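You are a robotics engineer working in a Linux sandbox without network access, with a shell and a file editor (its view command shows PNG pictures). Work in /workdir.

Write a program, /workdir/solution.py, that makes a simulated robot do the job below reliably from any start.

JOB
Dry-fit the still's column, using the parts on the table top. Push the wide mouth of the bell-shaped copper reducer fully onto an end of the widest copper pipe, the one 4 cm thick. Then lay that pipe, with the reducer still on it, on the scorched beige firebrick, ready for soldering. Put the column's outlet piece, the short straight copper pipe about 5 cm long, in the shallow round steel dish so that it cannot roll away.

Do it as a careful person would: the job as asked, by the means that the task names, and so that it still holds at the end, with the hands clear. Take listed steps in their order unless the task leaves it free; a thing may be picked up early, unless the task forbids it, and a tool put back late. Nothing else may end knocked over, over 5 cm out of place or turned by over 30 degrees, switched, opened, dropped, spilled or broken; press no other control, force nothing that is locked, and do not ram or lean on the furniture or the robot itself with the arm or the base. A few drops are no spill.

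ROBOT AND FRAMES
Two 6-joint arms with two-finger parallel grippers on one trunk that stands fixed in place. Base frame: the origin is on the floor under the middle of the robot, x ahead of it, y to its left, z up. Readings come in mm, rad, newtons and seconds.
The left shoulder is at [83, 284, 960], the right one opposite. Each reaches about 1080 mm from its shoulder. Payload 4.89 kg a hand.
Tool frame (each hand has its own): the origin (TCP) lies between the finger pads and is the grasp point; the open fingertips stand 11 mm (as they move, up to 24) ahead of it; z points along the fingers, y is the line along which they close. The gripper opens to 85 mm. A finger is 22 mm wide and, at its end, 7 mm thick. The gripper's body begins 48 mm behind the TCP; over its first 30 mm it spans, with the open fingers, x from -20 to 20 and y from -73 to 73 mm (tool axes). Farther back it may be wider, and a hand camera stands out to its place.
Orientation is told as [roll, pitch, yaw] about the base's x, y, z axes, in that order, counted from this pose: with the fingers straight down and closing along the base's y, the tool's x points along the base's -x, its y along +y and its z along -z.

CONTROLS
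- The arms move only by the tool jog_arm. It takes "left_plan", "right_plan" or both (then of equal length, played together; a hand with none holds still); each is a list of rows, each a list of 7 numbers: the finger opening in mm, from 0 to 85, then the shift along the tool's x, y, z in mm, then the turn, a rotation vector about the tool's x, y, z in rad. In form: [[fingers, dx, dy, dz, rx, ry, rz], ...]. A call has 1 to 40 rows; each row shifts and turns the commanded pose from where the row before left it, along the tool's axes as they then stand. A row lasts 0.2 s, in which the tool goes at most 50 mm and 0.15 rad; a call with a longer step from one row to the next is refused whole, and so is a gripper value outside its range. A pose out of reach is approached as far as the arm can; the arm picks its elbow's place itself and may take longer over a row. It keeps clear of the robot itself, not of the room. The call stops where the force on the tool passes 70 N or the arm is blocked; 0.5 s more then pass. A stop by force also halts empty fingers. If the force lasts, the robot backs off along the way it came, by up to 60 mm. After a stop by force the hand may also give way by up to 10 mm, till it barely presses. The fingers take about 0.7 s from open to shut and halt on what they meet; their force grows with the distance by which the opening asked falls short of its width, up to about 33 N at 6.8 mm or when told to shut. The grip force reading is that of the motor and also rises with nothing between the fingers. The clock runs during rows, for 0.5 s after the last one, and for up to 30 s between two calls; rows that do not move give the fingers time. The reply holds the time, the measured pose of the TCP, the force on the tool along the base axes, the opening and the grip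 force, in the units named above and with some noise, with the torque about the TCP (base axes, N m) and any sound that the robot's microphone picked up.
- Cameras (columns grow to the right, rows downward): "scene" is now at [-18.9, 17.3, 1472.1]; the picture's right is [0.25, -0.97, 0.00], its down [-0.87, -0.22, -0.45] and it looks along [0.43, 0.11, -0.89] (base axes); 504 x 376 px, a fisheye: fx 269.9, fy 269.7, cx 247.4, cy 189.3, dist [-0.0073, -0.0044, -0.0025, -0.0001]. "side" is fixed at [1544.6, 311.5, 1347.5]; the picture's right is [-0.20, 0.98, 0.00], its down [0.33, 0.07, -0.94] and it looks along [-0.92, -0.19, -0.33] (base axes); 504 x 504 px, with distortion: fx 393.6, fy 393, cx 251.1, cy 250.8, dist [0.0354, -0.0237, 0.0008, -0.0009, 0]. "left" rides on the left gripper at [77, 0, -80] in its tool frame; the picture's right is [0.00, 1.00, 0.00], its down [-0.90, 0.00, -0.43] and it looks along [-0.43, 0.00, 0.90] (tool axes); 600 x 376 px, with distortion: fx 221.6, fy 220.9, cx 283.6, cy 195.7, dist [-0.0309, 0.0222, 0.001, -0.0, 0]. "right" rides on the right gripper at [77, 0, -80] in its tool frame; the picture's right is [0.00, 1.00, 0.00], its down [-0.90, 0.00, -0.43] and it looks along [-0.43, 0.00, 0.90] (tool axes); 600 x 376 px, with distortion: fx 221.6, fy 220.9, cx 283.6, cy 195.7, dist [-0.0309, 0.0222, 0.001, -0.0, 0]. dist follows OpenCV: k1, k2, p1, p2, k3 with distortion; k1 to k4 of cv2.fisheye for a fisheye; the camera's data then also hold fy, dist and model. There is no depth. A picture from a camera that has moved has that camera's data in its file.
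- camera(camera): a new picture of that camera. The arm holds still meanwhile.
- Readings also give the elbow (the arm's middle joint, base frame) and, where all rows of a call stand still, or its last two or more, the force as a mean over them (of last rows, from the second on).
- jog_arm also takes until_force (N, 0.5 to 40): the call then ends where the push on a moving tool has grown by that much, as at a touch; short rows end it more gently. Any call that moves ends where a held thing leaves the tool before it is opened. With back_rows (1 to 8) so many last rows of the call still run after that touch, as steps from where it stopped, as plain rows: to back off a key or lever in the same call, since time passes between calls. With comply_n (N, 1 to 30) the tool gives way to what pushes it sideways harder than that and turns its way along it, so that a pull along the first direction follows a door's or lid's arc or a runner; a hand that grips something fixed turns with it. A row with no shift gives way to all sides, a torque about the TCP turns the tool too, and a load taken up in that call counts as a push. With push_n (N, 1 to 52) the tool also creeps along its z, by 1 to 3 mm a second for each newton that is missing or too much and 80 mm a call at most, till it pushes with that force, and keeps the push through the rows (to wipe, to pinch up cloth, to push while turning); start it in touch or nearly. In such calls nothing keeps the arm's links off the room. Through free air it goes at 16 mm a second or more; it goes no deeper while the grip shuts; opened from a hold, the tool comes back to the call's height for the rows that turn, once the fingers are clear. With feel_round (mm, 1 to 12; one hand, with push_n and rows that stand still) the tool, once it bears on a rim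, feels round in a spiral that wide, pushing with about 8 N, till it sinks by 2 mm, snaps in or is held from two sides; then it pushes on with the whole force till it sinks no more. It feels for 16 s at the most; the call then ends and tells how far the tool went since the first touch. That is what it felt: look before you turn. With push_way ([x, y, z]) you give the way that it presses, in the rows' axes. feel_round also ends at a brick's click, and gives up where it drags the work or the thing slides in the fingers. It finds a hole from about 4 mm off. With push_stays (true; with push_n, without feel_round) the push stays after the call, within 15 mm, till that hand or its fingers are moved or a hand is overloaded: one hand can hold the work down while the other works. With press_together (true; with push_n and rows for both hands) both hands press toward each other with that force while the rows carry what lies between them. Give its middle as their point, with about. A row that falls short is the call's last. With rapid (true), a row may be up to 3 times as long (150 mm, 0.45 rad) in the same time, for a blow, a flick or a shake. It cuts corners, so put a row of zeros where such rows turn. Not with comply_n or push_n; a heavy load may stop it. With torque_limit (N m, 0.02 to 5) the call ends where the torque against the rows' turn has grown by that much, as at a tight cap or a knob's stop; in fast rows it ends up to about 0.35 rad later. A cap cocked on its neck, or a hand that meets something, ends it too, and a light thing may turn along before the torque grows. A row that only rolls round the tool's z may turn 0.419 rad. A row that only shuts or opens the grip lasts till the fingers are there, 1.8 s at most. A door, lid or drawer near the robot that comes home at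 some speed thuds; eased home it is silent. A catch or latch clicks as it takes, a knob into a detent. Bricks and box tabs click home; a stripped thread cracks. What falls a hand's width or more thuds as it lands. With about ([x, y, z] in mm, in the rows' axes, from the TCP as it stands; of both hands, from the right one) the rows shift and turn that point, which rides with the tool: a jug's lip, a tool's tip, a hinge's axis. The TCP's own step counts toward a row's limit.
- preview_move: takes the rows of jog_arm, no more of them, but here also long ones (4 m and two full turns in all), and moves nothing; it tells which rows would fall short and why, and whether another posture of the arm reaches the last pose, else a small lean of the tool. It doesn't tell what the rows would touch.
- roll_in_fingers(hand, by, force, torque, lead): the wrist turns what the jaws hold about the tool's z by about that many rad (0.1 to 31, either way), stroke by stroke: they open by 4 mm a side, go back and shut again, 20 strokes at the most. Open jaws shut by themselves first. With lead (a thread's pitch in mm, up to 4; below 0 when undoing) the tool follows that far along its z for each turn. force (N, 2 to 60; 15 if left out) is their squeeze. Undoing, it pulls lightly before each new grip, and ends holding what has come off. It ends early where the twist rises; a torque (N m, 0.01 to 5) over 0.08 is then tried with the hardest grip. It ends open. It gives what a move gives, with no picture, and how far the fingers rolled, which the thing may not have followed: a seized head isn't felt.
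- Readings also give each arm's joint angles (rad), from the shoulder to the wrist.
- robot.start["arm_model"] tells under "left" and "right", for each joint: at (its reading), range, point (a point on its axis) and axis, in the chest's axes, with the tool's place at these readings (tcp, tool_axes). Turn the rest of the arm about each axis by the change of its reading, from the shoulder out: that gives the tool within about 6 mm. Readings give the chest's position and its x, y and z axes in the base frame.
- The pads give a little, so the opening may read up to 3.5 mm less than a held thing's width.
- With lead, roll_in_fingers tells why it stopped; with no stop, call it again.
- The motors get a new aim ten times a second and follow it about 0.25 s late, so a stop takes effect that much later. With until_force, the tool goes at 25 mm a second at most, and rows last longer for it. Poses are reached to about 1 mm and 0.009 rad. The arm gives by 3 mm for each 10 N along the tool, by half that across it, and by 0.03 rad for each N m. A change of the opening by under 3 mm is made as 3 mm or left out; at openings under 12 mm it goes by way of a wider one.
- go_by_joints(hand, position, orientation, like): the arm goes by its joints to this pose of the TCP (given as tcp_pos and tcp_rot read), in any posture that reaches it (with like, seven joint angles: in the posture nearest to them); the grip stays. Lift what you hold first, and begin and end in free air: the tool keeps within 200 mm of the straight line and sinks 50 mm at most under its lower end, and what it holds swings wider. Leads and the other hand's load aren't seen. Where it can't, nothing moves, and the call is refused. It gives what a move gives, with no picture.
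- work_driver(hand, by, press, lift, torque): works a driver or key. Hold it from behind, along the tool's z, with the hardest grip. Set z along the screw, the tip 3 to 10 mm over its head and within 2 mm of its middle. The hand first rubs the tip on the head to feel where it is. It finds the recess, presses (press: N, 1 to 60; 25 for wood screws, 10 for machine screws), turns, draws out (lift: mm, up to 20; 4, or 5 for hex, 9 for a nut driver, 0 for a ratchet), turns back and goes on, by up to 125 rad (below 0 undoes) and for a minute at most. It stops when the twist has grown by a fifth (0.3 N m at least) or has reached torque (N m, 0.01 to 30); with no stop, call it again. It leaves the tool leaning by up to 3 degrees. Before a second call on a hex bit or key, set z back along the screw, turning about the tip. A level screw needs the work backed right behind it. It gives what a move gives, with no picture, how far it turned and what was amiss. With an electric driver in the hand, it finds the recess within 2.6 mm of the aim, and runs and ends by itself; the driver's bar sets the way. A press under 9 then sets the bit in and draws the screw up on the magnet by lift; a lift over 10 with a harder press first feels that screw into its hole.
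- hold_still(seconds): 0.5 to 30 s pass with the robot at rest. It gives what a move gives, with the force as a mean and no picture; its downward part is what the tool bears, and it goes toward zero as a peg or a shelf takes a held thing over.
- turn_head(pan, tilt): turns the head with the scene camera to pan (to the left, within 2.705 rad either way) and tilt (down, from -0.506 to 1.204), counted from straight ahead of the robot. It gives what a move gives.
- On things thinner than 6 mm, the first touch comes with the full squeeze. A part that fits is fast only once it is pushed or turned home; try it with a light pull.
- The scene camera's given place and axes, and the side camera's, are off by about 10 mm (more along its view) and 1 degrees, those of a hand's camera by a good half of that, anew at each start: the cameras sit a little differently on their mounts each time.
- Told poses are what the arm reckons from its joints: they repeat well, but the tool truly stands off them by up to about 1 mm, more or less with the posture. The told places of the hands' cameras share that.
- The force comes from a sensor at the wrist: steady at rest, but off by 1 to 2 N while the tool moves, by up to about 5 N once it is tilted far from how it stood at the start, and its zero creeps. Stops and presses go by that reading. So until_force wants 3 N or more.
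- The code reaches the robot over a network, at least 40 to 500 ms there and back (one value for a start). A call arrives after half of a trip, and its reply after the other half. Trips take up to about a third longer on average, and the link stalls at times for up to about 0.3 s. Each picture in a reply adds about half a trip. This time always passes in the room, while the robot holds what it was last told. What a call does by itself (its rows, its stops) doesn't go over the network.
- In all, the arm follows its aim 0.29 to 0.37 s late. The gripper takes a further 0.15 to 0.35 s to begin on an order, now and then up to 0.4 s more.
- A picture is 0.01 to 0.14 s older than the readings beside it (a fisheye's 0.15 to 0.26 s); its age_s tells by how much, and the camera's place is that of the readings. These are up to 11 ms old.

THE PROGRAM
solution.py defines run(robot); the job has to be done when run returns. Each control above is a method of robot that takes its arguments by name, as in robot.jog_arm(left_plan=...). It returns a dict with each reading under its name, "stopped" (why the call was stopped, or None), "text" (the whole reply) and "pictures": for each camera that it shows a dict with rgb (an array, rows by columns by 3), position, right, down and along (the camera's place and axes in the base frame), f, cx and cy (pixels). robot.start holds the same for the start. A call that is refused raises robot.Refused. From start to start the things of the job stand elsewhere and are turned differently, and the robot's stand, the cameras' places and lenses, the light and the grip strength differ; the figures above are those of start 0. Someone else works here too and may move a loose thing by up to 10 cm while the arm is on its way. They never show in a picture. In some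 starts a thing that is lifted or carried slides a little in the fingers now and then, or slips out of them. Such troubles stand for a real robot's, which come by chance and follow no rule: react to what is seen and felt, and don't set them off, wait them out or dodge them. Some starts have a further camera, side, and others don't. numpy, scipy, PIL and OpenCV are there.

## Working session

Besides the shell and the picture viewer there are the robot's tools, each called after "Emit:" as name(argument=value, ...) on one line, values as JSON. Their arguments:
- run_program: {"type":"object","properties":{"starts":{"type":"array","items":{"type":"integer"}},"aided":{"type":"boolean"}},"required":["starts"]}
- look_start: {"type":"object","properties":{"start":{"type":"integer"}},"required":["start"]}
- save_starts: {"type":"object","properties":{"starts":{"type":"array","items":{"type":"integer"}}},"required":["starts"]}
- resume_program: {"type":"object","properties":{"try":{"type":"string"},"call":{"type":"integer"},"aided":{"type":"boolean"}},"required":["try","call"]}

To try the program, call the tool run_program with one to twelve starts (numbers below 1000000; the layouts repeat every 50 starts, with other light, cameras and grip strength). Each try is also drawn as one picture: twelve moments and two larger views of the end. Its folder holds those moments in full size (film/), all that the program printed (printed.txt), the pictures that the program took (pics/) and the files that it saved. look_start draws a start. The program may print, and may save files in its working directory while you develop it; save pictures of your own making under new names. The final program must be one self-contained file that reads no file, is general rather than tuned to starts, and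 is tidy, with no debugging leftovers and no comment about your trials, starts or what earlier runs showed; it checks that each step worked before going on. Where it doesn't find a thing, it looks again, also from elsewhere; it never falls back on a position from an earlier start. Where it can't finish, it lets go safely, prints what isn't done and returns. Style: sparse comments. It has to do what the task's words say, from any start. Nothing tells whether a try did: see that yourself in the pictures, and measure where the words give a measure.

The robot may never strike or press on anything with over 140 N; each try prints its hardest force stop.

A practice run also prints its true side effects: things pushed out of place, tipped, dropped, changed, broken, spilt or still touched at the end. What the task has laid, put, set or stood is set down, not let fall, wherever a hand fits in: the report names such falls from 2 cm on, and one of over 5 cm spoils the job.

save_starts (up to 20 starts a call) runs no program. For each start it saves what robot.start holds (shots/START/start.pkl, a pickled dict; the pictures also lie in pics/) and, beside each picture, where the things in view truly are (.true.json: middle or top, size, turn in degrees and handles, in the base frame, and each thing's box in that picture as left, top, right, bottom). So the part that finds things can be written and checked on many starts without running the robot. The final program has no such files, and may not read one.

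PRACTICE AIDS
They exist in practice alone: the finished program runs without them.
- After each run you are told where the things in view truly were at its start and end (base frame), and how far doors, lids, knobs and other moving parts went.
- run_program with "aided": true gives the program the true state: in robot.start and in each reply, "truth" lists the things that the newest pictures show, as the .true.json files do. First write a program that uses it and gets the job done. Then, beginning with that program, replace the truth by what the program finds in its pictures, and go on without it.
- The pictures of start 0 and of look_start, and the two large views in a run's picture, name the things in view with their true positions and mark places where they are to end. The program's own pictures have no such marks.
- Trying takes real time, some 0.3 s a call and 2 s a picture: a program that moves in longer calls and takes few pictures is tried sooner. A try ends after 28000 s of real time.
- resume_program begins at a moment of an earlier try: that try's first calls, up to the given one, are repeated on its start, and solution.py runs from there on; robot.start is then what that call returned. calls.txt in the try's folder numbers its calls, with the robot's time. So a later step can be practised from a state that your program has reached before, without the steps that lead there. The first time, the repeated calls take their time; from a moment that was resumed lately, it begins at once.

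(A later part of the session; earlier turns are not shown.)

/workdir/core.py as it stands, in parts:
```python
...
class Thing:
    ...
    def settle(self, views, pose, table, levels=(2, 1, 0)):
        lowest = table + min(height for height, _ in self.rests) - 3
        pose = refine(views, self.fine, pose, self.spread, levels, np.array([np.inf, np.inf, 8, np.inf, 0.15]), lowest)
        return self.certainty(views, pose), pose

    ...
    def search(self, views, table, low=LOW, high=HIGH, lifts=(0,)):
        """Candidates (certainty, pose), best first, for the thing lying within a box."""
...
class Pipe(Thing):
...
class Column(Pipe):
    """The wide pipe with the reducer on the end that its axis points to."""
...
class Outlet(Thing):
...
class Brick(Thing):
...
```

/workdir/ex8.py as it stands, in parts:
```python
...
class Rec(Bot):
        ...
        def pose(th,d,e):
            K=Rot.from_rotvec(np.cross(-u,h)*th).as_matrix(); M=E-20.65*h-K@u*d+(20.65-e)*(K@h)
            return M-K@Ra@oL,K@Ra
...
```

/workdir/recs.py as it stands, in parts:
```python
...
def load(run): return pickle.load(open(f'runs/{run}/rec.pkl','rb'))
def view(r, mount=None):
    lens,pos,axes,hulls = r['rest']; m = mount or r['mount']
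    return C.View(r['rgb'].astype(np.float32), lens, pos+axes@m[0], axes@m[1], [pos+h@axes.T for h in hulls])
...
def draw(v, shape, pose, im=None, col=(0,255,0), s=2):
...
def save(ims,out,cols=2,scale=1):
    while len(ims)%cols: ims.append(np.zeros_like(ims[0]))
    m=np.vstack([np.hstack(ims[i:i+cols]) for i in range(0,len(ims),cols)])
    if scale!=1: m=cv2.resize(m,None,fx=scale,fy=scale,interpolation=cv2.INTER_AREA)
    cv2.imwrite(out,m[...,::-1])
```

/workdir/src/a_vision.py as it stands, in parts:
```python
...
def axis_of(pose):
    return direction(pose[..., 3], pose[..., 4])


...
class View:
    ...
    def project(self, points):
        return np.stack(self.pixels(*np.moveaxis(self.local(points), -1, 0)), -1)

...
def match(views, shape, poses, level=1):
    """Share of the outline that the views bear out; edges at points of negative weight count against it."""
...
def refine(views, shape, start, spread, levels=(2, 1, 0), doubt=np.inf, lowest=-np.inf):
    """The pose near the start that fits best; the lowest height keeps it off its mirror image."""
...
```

View /workdir/tmp/a.png

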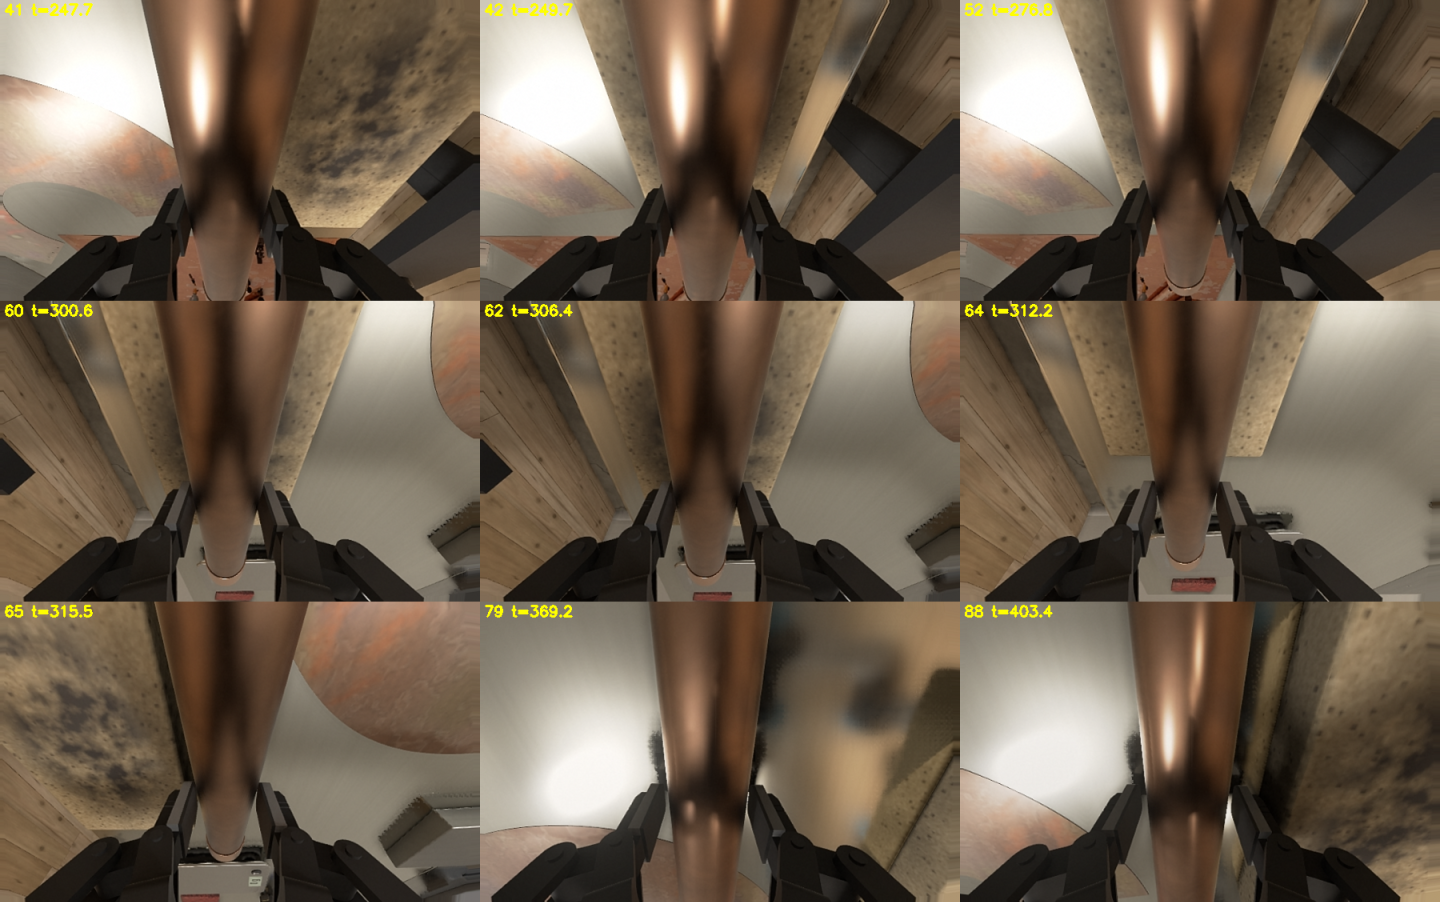

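```bash
cd /workdir && awk '$2>366 && $2<381' runs/013_start0/calls.txt; awk '$2>402 && $2<412' runs/013_start0/calls.txt; cat > tmp/e1.py <<'EOF'
def tr(st):
    return {t['name'][:8]: (t.get('middle') or t.get('top')) for t in st.get('truth', []) if t['name'].startswith(('wide', 'copper red', 'fireb'))}
def run(robot):
    st = robot.start
    def show(tag, r):
        print(tag, r['time'], r['right_tcp_pos'], 'F', r['right_wrist_force'], 'T', r['right_ft_torque'], r['right_finger_gap'], r['right_gripper_force'], r['stopped'], [l for l in r['text'].split('\n') if l.startswith('heard')])
    def cam():
        r = robot.camera(camera='right'); print('   ', tr(r))
    show('start', st)
    for i in range(4):
        show('hold', robot.hold_still(seconds=1.0)); cam()
EOF
python3 - <<'EOF'
import json,glob
t=json.load(open(glob.glob('/workdir/shots/0/pics/*scene.true.json')[0]))
print(type(t), str(t)[:600])
EOF
```

```text
211 369.2 s jog_arm
212 369.4 s camera
213 370.9 s jog_arm
214 373.0 s jog_arm
215 374.5 s jog_arm
216 375.7 s jog_arm
217 377.6 s jog_arm
218 378.7 s jog_arm
219 380.3 s jog_arm
220 380.6 s camera
235 403.4 s jog_arm
236 403.7 s camera
237 405.2 s jog_arm
238 407.3 s jog_arm
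239 408.8 s jog_arm
240 410.1 s jog_arm
241 410.9 s jog_arm
<class 'dict'> {'time_s': 0.0, 'things': [{'name': 'wide copper pipe', 'centre': [703.0, 38.0, 911.0], 'size': [41.0, 41.0, 309.0], 'yaw': -94.0, 'tilt': 90, 'foot_top_z': [891.0, 931.0], 'box': [275, 48, 313, 114]}, {'name': 'firebrick', 'top': [600.0, -330.0, 922.0], 'size': [216.0, 108.0], 'yaw': 90.0}, {'name': 'short copper pipe', 'centre': [864.0, 280.0, 898.0], 'size': [15.0, 15.0, 46.0], 'yaw': -5.0, 'tilt': 90, 'foot_top_z': [891.0, 906.0], 'box': [231, 41, 244, 48]}, {'name': 'steel parts dish', 'centre': [595.0, 541.0, 912.0], 'size': [150.0, 146.0, 42.0], 'yaw': 83.0, 'tilt': 0, 'foot_top_z': [89
```

```bash
cd /workdir && cat > tmp/e1.py <<'EOF'
def tr(st):
    return {t['name'][:8]: t.get('centre') or t.get('top') for t in st.get('truth', []) if t['name'].startswith(('wide', 'copper red', 'fireb'))}
def run(robot):
    def show(tag, r):
        print(tag, r['time'], r['right_tcp_pos'], 'F', r['right_wrist_force'], 'T', r['right_ft_torque'], r['right_finger_gap'], r['right_gripper_force'], r['stopped'], [l for l in r['text'].split('\n') if l.startswith('heard')])
    def cam():
        r = robot.camera(camera='right'); print('   ', tr(r))
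    show('start', robot.start); cam()
    show('shut', robot.jog_arm(right_plan=[[0,0,0,0,0,0,0]])); cam()
    show('up', robot.jog_arm(right_plan=[[0,0,0,-5,0,0,0]]*2)); cam()
    show('up', robot.jog_arm(right_plan=[[0,0,0,-20,0,0,0]]*2)); cam()
    for i in range(4):
        show('hold', robot.hold_still(seconds=1.0)); cam()
EOF
cp tmp/e1.py solution.py
```

```text
(no output)
```

Emit:
resume_program(try="013_start0", call=213, aided=true)

```text
start 0: the program ran to its end; ended at 386 s after 15 calls; force stops 0; side effects: firebrick was pushed out of place; column pipe is still touched; picture: runs/014_start0/film.png
truly, at the start (base frame, mm): wide copper pipe middle [703.0, 38.0, 911.0], turned -94.0 degrees; firebrick top [600.0, -330.0, 922.0], turned 90.0 degrees; short copper pipe middle [864.0, 280.0, 898.0], turned -5.0 degrees; steel parts dish middle [595.0, 541.0, 912.0], turned 83.0 degrees; medium copper pipe middle [626.0, 292.0, 901.0], turned -23.0 degrees; 29 cm thin copper pipe middle [688.0, 254.0, 898.0], turned -22.0 degrees; eighth bend of the large copper sheet middle [727.0, 354.0, 890.0], turned to -0.0 degrees (shut 0.0, open 45.0); ninth bend of the large copper sheet middle [727.0, 411.0, 890.0], turned to -0.0 degrees (shut 0.0, open 45.0); seventh bend of the large copper sheet middle [727.0, 298.0, 890.0], turned to 0.0 degrees (shut 0.0, open 45.0); tenth bend of the large copper sheet middle [727.0, 468.0, 890.0], turned to -0.0 degrees (shut 0.0, open 45.0); copper tee middle [726.0, 513.0, 909.0], turned -40.0 degrees; copper tee middle [752.0, 492.0, 902.0], turned -35.0 degrees; large copper sheet middle [727.0, 241.0, 890.0], turned 90.0 degrees; eleventh bend of the large copper sheet middle [727.0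, 525.0, 890.0], turned to -0.0 degrees (shut 0.0, open 45.0); sixth bend of the large copper sheet middle [728.0, 184.0, 890.0], turned to 0.0 degrees (shut 0.0, open 45.0); shallow copper elbow middle [817.0, 433.0, 900.0], turned -158.0 degrees
truly, at the end (base frame, mm): wide copper pipe middle [758.0, -355.0, 961.0], turned 173.0 degrees; firebrick top [549.0, -326.0, 922.0], turned 88.0 degrees; short copper pipe middle [864.0, 280.0, 898.0], turned -5.0 degrees; steel parts dish middle [595.0, 541.0, 912.0], turned 83.0 degrees; copper reducer coupling middle [739.0, -514.0, 962.0], turned 173.0 degrees; firebrick middle [549.0, -326.0, 906.0], turned 88.0 degrees; medium copper pipe middle [626.0, 292.0, 901.0], turned -23.0 degrees; c-shaped copper sheet middle [895.0, -186.0, 890.0], turned 90.0 degrees; ninth bend of the large copper sheet middle [727.0, 411.0, 890.0], turned to -0.0 degrees (shut 0.0, open 45.0); copper tee middle [726.0, 513.0, 909.0], turned -40.0 degrees; tenth bend of the large copper sheet middle [727.0, 468.0, 890.0], turned to -0.0 degrees (shut 0.0, open 45.0); eighth bend of the large copper sheet middle [727.0, 354.0, 890.0], turned to -0.0 degrees (shut 0.0, open 45.0); copper tee middle [752.0, 492.0, 902.0], turned -35.0 degrees; eleventh bend of the large copper sheet middle [727.0, 525.0, 890.0], turned to -0.0 degrees (shut 0.0, open 45.0); 29 cm thin copper pipe middle [688.0, 254.0, 898.0], turned -22.0 degrees; steel bench block middle [1015.0, -510.0, 902.0], turned 96.0 degrees
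truly, parts that move: eighth bend of the large copper sheet turns from 0 (shut) to 45 (open) degrees: -0 at the start, -0 to -0 on the way, -0 at the end; ninth bend of the large copper sheet turns from 0 (shut) to 45 (open) degrees: -0 at the start, -0 to -0 on the way, -0 at the end; seventh bend of the large copper sheet turns from 0 (shut) to 45 (open) degrees: 0 at the start, 0 to 0 on the way, 0 at the end; tenth bend of the large copper sheet turns from 0 (shut) to 45 (open) degrees: -0 at the start, -0 to -0 on the way, -0 at the end; eleventh bend of the large copper sheet turns from 0 (shut) to 45 (open) degrees: -0 at the start, -0 to -0 on the way, -0 at the end; sixth bend of the large copper sheet turns from 0 (shut) to 45 (open) degrees: 0 at the start, 0 to 0 on the way, 0 at the end; fifth bend of the large copper sheet turns from 0 (shut) to 45 (open) degrees: -0 at the start, -0 to -0 on the way, -0 at the end; fourth bend of the large copper sheet turns from 0 (shut) to 45 (open) degrees: -0 at the start, -0 to -0 on the way, -0 at the end
start 370.9 [754.8, -384.5, 918.6] F [-1.0, -0.3, 0.7] T [0.03, -0.12, 0.02] 53.2 0.0 None []
    {'wide cop': [758.0, -355.0, 912.0], 'firebric': [549.0, -326.0, 906.0], 'copper r': [739.0, -514.0, 912.0]}
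shut 373.4 [754.8, -384.5, 918.6] F [-0.7, -0.2, 0.6] T [0.03, -0.13, 0.04] 40.8 32.4 None []
    {'wide cop': [758.0, -355.0, 912.0], 'firebric': [549.0, -326.0, 906.0], 'copper r': [739.0, -514.0, 912.0]}
up 375.2 [754.6, -384.6, 928.5] F [-0.4, -0.7, -4.5] T [0.1, -0.05, -0.01] 40.8 32.5 None []
    {'wide cop': [758.0, -355.0, 922.0], 'firebric': [549.0, -326.0, 906.0], 'copper r': [739.0, -515.0, 922.0]}
up 376.9 [754.9, -384.0, 967.6] F [-0.7, -0.6, -4.5] T [0.08, -0.11, 0.01] 40.8 32.8 None []
    {'wide cop': [758.0, -355.0, 961.0], 'firebric': [549.0, -326.0, 906.0], 'copper r': [739.0, -514.0, 962.0]}
hold 379.1 [755.0, -384.2, 967.9] F [-0.6, -0.9, -4.7] T [0.12, -0.1, 0.0] 40.8 33.0 None []
    {'wide cop': [758.0, -355.0, 961.0], 'firebric': [549.0, -326.0, 906.0], 'copper r': [739.0, -514.0, 962.0]}
hold 381.3 [755.0, -384.2, 967.9] F [-0.9, -0.6, -4.8] T [0.08, -0.13, 0.0] 40.8 33.2 None []
    {'wide cop': [758.0, -355.0, 961.0], 'firebric': [549.0, -326.0, 906.0], 'copper r': [739.0, -514.0, 962.0]}
hold 383.5 [755.0, -384.2, 967.9] F [-1.0, -0.7, -4.6] T [0.09, -0.14, 0.0] 40.8 32.5 None []
    {'wide cop': [758.0, -355.0, 961.0], 'firebric': [549.0, -326.0, 906.0], 'copper r': [739.0, -514.0, 962.0]}
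hold 385.6 [755.0, -384.2, 967.9] F [-0.5, -0.8, -4.6] T [0.1, -0.08, 0.0] 40.8 33.0 None []
    {'wide cop': [758.0, -355.0, 961.0], 'firebric': [549.0, -326.0, 906.0], 'copper r': [739.0, -514.0, 962.0]}
```

```bash
cd /workdir && cat > tmp/e1.py <<'EOF'
def tr(st):
    return {t['name'][:8]: t.get('centre') or t.get('top') for t in st.get('truth', []) if t['name'].startswith(('wide', 'copper red', 'fireb'))}
def run(robot):
    def show(tag, r):
        print(tag, r['time'], r['right_tcp_pos'], r['right_tcp_rot'], 'F', r['right_wrist_force'], 'T', r['right_ft_torque'], r['right_finger_gap'], r['right_gripper_force'], r['stopped'], [l for l in r['text'].split('\n') if l.startswith('heard')])
    def cam():
        r = robot.camera(camera='right'); print('   ', tr(r))
    show('start', robot.start); cam()
    for i in range(2):
        show('hold', robot.hold_still(seconds=1.0)); cam()
EOF
cp tmp/e1.py solution.py
```

```text
(no output)
```

Emit:
resume_program(try="013_start0", call=217, aided=true)

```text
start 0: the program ran to its end; ended at 382 s after 5 calls; force stops 0; side effects: firebrick was pushed out of place; column pipe is still touched; picture: runs/015_start0/film.png
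truly, at the start (base frame, mm): wide copper pipe middle [703.0, 38.0, 911.0], turned -94.0 degrees; firebrick top [600.0, -330.0, 922.0], turned 90.0 degrees; short copper pipe middle [864.0, 280.0, 898.0], turned -5.0 degrees; steel parts dish middle [595.0, 541.0, 912.0], turned 83.0 degrees; medium copper pipe middle [626.0, 292.0, 901.0], turned -23.0 degrees; 29 cm thin copper pipe middle [688.0, 254.0, 898.0], turned -22.0 degrees; eighth bend of the large copper sheet middle [727.0, 354.0, 890.0], turned to -0.0 degrees (shut 0.0, open 45.0); ninth bend of the large copper sheet middle [727.0, 411.0, 890.0], turned to -0.0 degrees (shut 0.0, open 45.0); seventh bend of the large copper sheet middle [727.0, 298.0, 890.0], turned to 0.0 degrees (shut 0.0, open 45.0); tenth bend of the large copper sheet middle [727.0, 468.0, 890.0], turned to -0.0 degrees (shut 0.0, open 45.0); copper tee middle [726.0, 513.0, 909.0], turned -40.0 degrees; copper tee middle [752.0, 492.0, 902.0], turned -35.0 degrees; large copper sheet middle [727.0, 241.0, 890.0], turned 90.0 degrees; eleventh bend of the large copper sheet middle [727.0, 525.0, 890.0], turned to -0.0 degrees (shut 0.0, open 45.0); sixth bend of the large copper sheet middle [728.0, 184.0, 890.0], turned to 0.0 degrees (shut 0.0, open 45.0); shallow copper elbow middle [817.0, 433.0, 900.0], turned -158.0 degrees
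truly, at the end (base frame, mm): wide copper pipe middle [690.0, -282.0, 962.0], turned 180.0 degrees; firebrick top [549.0, -326.0, 922.0], turned 88.0 degrees; short copper pipe middle [864.0, 280.0, 898.0], turned -5.0 degrees; steel parts dish middle [595.0, 541.0, 912.0], turned 83.0 degrees; copper reducer coupling middle [690.0, -442.0, 963.0], turned 180.0 degrees; firebrick middle [549.0, -326.0, 906.0], turned 88.0 degrees; first bend of the large copper sheet middle [728.0, -99.0, 890.0], turned to -0.0 degrees (shut 0.0, open 45.0); medium copper pipe middle [626.0, 292.0, 901.0], turned -23.0 degrees; ninth bend of the large copper sheet middle [727.0, 411.0, 890.0], turned to -0.0 degrees (shut 0.0, open 45.0); copper tee middle [726.0, 513.0, 909.0], turned -40.0 degrees; c-shaped copper sheet middle [895.0, -186.0, 890.0], turned 90.0 degrees; tenth bend of the large copper sheet middle [727.0, 468.0, 890.0], turned to -0.0 degrees (shut 0.0, open 45.0); eighth bend of the large copper sheet middle [727.0, 354.0, 890.0], turned to -0.0 degrees (shut 0.0, open 45.0); copper tee middle [752.0, 492.0, 902.0], turned -35.0 degrees; eleventh bend of the large copper sheet middle [727.0, 525.0, 890.0], turned to -0.0 degrees (shut 0.0, open 45.0); second bend of the large copper sheet middle [728.0, -43.0, 890.0], turned to -0.0 degrees (shut 0.0, open 45.0)
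truly, parts that move: eighth bend of the large copper sheet turns from 0 (shut) to 45 (open) degrees: -0 at the start, -0 to -0 on the way, -0 at the end; ninth bend of the large copper sheet turns from 0 (shut) to 45 (open) degrees: -0 at the start, -0 to -0 on the way, -0 at the end; seventh bend of the large copper sheet turns from 0 (shut) to 45 (open) degrees: 0 at the start, 0 to 0 on the way, 0 at the end; tenth bend of the large copper sheet turns from 0 (shut) to 45 (open) degrees: -0 at the start, -0 to -0 on the way, -0 at the end; eleventh bend of the large copper sheet turns from 0 (shut) to 45 (open) degrees: -0 at the start, -0 to -0 on the way, -0 at the end; sixth bend of the large copper sheet turns from 0 (shut) to 45 (open) degrees: 0 at the start, 0 to 0 on the way, 0 at the end; first bend of the large copper sheet turns from 0 (shut) to 45 (open) degrees: -0 at the start, -0 to -0 on the way, -0 at the end; second bend of the large copper sheet turns from 0 (shut) to 45 (open) degrees: -0 at the start, -0 to -0 on the way, -0 at the end
start 377.5 [689.9, -310.9, 968.9] [-0.002, 0.012, 1.566] F [-0.5, -0.2, -4.8] T [0.02, -0.04, 0.0] 40.8 32.5 None []
    {'wide cop': [690.0, -282.0, 962.0], 'firebric': [549.0, -326.0, 906.0], 'copper r': [690.0, -442.0, 963.0]}
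hold 379.7 [690.3, -311.3, 968.6] [0.0, 0.011, 1.566] F [-0.3, -0.2, -4.3] T [0.02, -0.03, 0.01] 40.8 32.8 None []
    {'wide cop': [690.0, -282.0, 962.0], 'firebric': [549.0, -326.0, 906.0], 'copper r': [690.0, -442.0, 963.0]}
hold 381.9 [690.3, -311.3, 968.6] [0.0, 0.011, 1.564] F [-0.5, 0.0, -4.3] T [-0.01, -0.07, 0.0] 40.8 32.8 None []
    {'wide cop': [690.0, -282.0, 962.0], 'firebric': [549.0, -326.0, 906.0], 'copper r': [690.0, -442.0, 963.0]}
```

```bash
cd /workdir && cat > t9.py <<'EOF'
from recs import *
R=load('013_start0')
o=C.Outlet(); b=C.Brick()
tp=np.array([864,280,898.5,np.radians(85),0])
vs=[view(r, R[20+0]['mount'] if 0 else None) for r in R[:16]]
m={r['cam']:r['mount'] for r in R[16:40]}
vs=[view(r,m[r['cam']]) for r in R[:16]]
print(o.settle(vs,tp,888), [round(float(C.match([v],o.fine,tp)[0]),2) for v in vs])
print(C.match(vs,o.coarse,tp,1))
for c,p in o.search(vs,888)[:8]: print(round(c,2),p)
ims=[]
for i,v in enumerate(vs):
    for P in (tp, np.array([741.0, -668.8, 910.9, 1.64, 0])):
        u,w=v.project(P[:3])
        if 30<u<570 and 20<w<356:
            im=np.clip(v.rgb*(0.6+0.4*v.free[...,None]),0,255).astype(np.uint8); im=cv2.getRectSubPix(im,(80,60),(float(u),float(w))); im=cv2.resize(im,None,fx=3,fy=3,interpolation=cv2.INTER_CUBIC)
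            cv2.putText(im,str(i),(5,18),0,0.6,(255,255,0),2); ims.append(im)
save(ims,'tmp/a.png',5)
bp=np.array([600,-330,906,np.pi/2,0])
ims=[]
for i in (41,42):
    v=view(R[i]); im=np.clip(v.rgb*(0.5+0.5*v.free[...,None]),0,255).astype(np.uint8)
    ims.append(draw(v,b.fine,bp,im,s=1))
save(ims,'tmp/b.png',2)
EOF
python3 t9.py
```

```text
(np.float64(0.13593781071083916), array([854.84, 284.42, 892.53,   1.45,  -0.07])) [0.0, 0.0, 0.0, 0.0, 0.09, 0.0, 0.17, 0.0, 0.15, 0.0, 0.2, 0.0, 0.04, 0.0, 0.18, 0.0]
[0.22]
0.22 [ 741.17 -670.18  909.82    1.63   -0.01]
0.15 [854.76 283.28 892.54   1.4   -0.06]
0.13 [804.45 509.48 896.58   2.07  -0.08]
0.11 [821.57 432.12 896.86   2.62   0.07]
0.11 [ 810.31 -207.27  892.58    1.87   -0.12]
0.09 [ 739.07 -601.38  898.25    0.18   -0.06]
0.09 [520.93 599.7  895.63   0.04  -0.07]
0.08 [ 570.39 -609.66  898.01    2.95    0.04]
```

View /workdir/tmp/a.png

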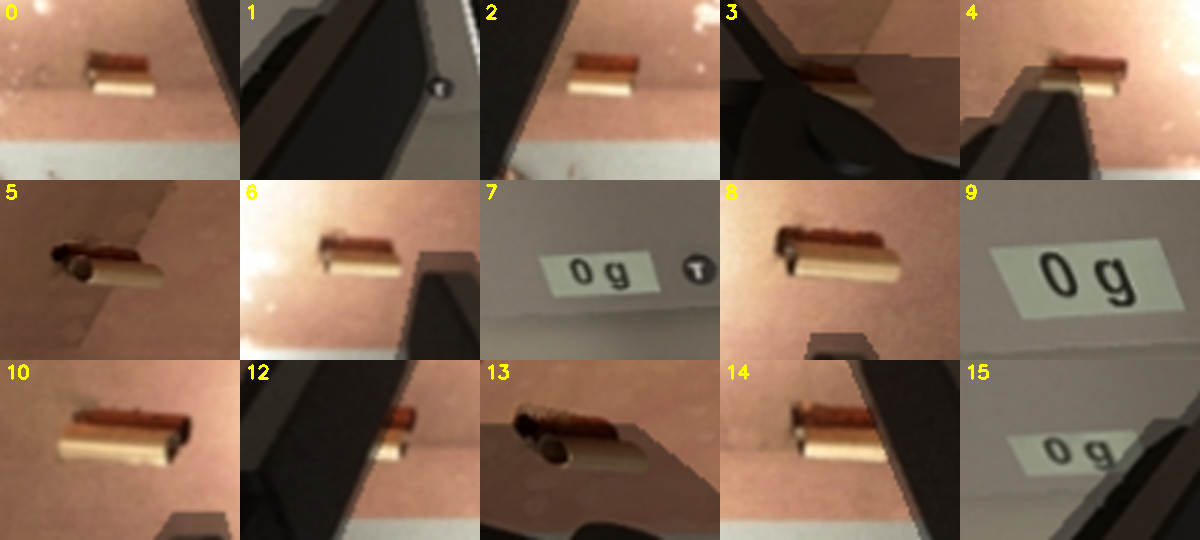

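View /workdir/tmp/b.png

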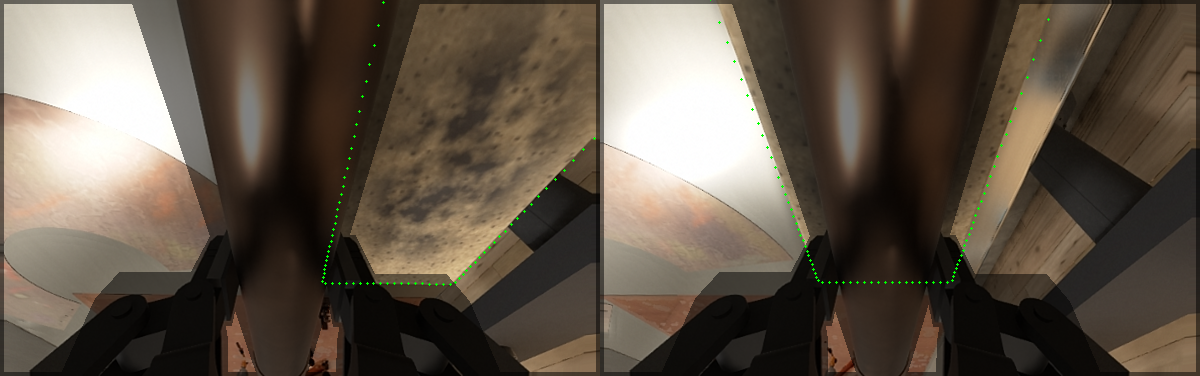

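```bash
cd /workdir && cat > t9.py <<'EOF'
from recs import *
R=load('013_start0')
o=C.Outlet()
tp=np.array([864,280,898.5,np.radians(85),0])
m={r['cam']:r['mount'] for r in R[16:40]}
vs=[view(r,m[r['cam']]) for r in R[:16]]
ims=[]
for i in (2,6,8,10,14):
    v=vs[i]; u,w=v.project(tp[:3]); s=5
    im=draw(v,o.fine,tp,s=s); ims.append(cv2.getRectSubPix(im,(300,240),(float(u*s),float(w*s))))
    p=C.refine([v],o.fine,tp,(2,2,0,0.05,0),(1,0)); print(i,p,C.match([v],o.fine,p),[round(float(C.match([v],q,p)[0]),2) for q in o.parts])
for i in (2,6,8,10,14):
    v=vs[i]; u,w=v.project(tp[:3])
    e=np.linalg.norm(v.edges,axis=2); e=cv2.resize((np.dstack([e]*3)*255).astype(np.uint8),None,fx=5,fy=5,interpolation=cv2.INTER_NEAREST)
    ims.append(cv2.getRectSubPix(draw(v,o.fine,tp,e,s=5),(300,240),(float(u*5),float(w*5))))
save(ims,'tmp/a.png',5)
EOF
python3 t9.py
```

```text
2 [863.53 279.35 898.5    1.48   0.  ] [0.] [0.0, 0.0, 0.0]
6 [859.67 280.8  898.5    1.54   0.  ] [0.15] [0.18, 0.13, 0.11]
8 [860.02 280.18 898.5    1.49   0.  ] [0.3] [0.37, 0.29, 0.17]
10 [861.02 280.77 898.5    1.46   0.  ] [0.31] [0.41, 0.17, 0.17]
14 [859.43 279.59 898.5    1.56   0.  ] [0.29] [0.4, 0.11, 0.08]
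```

View /workdir/tmp/a.png

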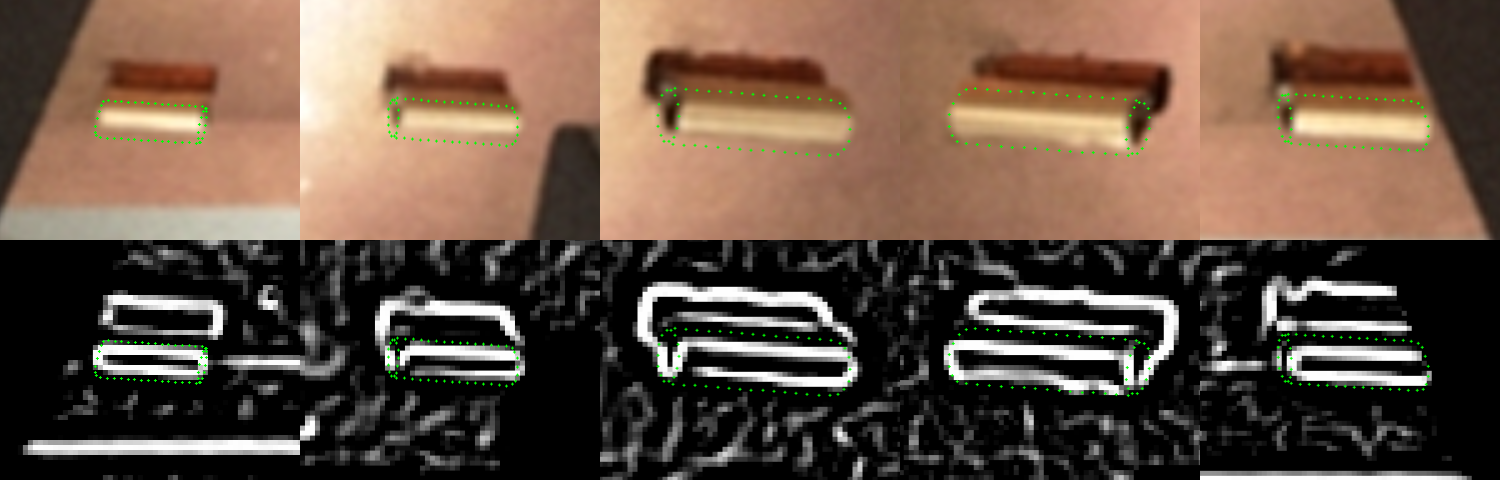

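```bash
cd /workdir && cat > t10.py <<'EOF'
from recs import *
import dat
R=load('013_start0')
m={r['cam']:r['mount'] for r in R[16:40]}
vs=[view(r,m[r['cam']]) for r in R[:16]]
def redness(views, pose, reach):
    pts=pose[:3]+np.linspace(-reach,reach,9)[:,None]*C.axis_of(pose)
    out=[]
    for v in views:
        u,w=np.clip(v.project(pts),0,np.array(v.free.shape[::-1])-1).astype(int).T
        c=v.rgb[w,u][v.free[w,u]>0]
        if len(c): out+= list((c[:,0]-c[:,2])/(c.sum(1)+30))
    return np.round(np.percentile(out,[25,50,75]),2) if out else None
for n,p,r in (('out',[864,280,898.5,1.48,0],20),('disp',[741,-669,911,1.64,0],20),('pipe',[703,38,911,-.07,0],140),('red',[774,114,911,2.8,.35],25),('brick',[600,-330,922,1.57,0],100),('dish',[595,541,905,0,0],50),('tab',[850,-500,890,0,0],50)):
    print(n,redness(vs,np.array(p,float),r))
for i in (73,74,78,79,87,88):
    col=C.Column(); P={73:[757.9, -354.5, 912.7, -97.1, 0.5],78:[758.0, -354.5, 913.4, -97.2, 0.6],87:[654.1, -289.5, 911.7, -92.1, 0.6]}[i if i in (73,78,87) else i-1]
    P=np.r_[P[:3],np.radians(P[3:])]; v=[view(R[i])]
    p=C.refine(v,col.fine,P,np.array(col.spread)/2,(1,),np.array([2,2,2,.05,.05]))
    print(i,C.match(v,col.fine,p),p-P, C.match(v,C.Pipe.held,p))
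EOF
python3 t10.py; sed -n 1,40p dat.py
```

```text
out [0.11 0.13 0.16]
disp [0.03 0.04 0.05]
pipe [0.11 0.16 0.19]
red [0.17 0.2  0.27]
brick [0.11 0.12 0.13]
dish [0.03 0.04 0.05]
tab [0.05 0.05 0.06]
73 [0.33] [-0.11  0.66 -0.92 -0.01  0.  ] [0.44]
74 [0.24] [ 0.18 -0.29 -0.95 -0.01  0.  ] [0.39]
78 [0.33] [ 0.17  0.33 -1.66 -0.   -0.01] [0.45]
79 [0.24] [ 0.   -0.76 -1.53 -0.01 -0.  ] [0.38]
87 [0.34] [-0.09  0.59 -0.95 -0.01 -0.  ] [0.49]
88 [0.27] [-0.3  -0.4  -0.16 -0.   -0.  ] [0.43]
import pickle,numpy as np,glob,cv2
from vis import *
def load(run):
    return pickle.load(open(f'/workdir/runs/{run}/rec.pkl','rb'))
RUNS=['010_start1']+[f'011_start{i}' for i in range(3,11)]
def bgr(e): return np.ascontiguousarray(np.asarray(e['pic']['rgb'])[...,::-1])
W,Q,S,D,B='wide copper pipe','copper reducer coupling','short copper pipe','steel parts dish','firebrick'
def rpy2R(r): return Rot.from_euler('xyz',r).as_matrix()@np.diag([-1.,1,-1])
def truth(e,n):
    for t in e['st']['truth']:
        if t['name']==n and 'centre' in t:
            y=np.radians(t['yaw']-90); k=np.radians(t['tilt'])
            if n==B: return np.array(t['centre'],float),direction(np.radians(t['yaw']))
            if n==D: return np.array(t['centre'],float),UP
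            return np.array(t['centre'],float),np.array([np.cos(y)*np.sin(k),np.sin(y)*np.sin(k),-np.cos(k)])
def tool(e):
    h=e['cam']; return np.array(e['st'][h+'_tcp_pos'],float),rpy2R(e['st'][h+'_tcp_rot'])
def told(e):
    p=e['pic']; A=np.c_[p['right'],p['down'],p['along']]; u,_,vt=np.linalg.svd(A); return np.array(p['position'],float),u@vt
def mkview(e,fix=np.zeros(6)):
    rgb,lens=undistort(e['pic']); c,A=told(e)
    return View(rgb,lens,c+A@fix[:3],A@Rot.from_rotvec(fix[3:6]).as_matrix())
def draw(view,shape,c,a,img=None,col=(0,255,0),s=2):
    if img is None: img=cv2.resize(np.clip(view.rgb[...,::-1],0,255).astype(np.uint8),None,fx=s,fy=s,interpolation=cv2.INTER_CUBIC)
    ex=[UP@view.axes] if isinstance(shape,Wire) else []
    P,T,w=shape.outline(view.local(c[None]),a[None]@view.axes,*ex)
    u,v=view.pixels(*P)
    for x,y,k in zip(u[0],v[0],w[0]):
        if k and abs(x)<3000 and abs(y)<3000: cv2.circle(img,(int(round((x+.5)*s-.5)),int(round((y+.5)*s-.5))),1,col if k>0 else (255,0,255),-1)
    return img
def cem(f,x,sig,it=12,n=120,rng=np.random.default_rng(0)):
    x=np.array(x,float); L=np.diag(sig).astype(float)
    for _ in range(it):
        X=x+rng.standard_normal((n,len(x)))@L.T; X[0]=x
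        s=f(X); top=X[np.argsort(-s)[:n//7]]; d=top-x; x=top.mean(0)
        L=np.linalg.cholesky(.45*L@L.T+.55*d.T@d/len(d)+1e-14*np.eye(len(x)))
    return x
np.set_printoptions(suppress=True,linewidth=170)
import os
class Run:
```

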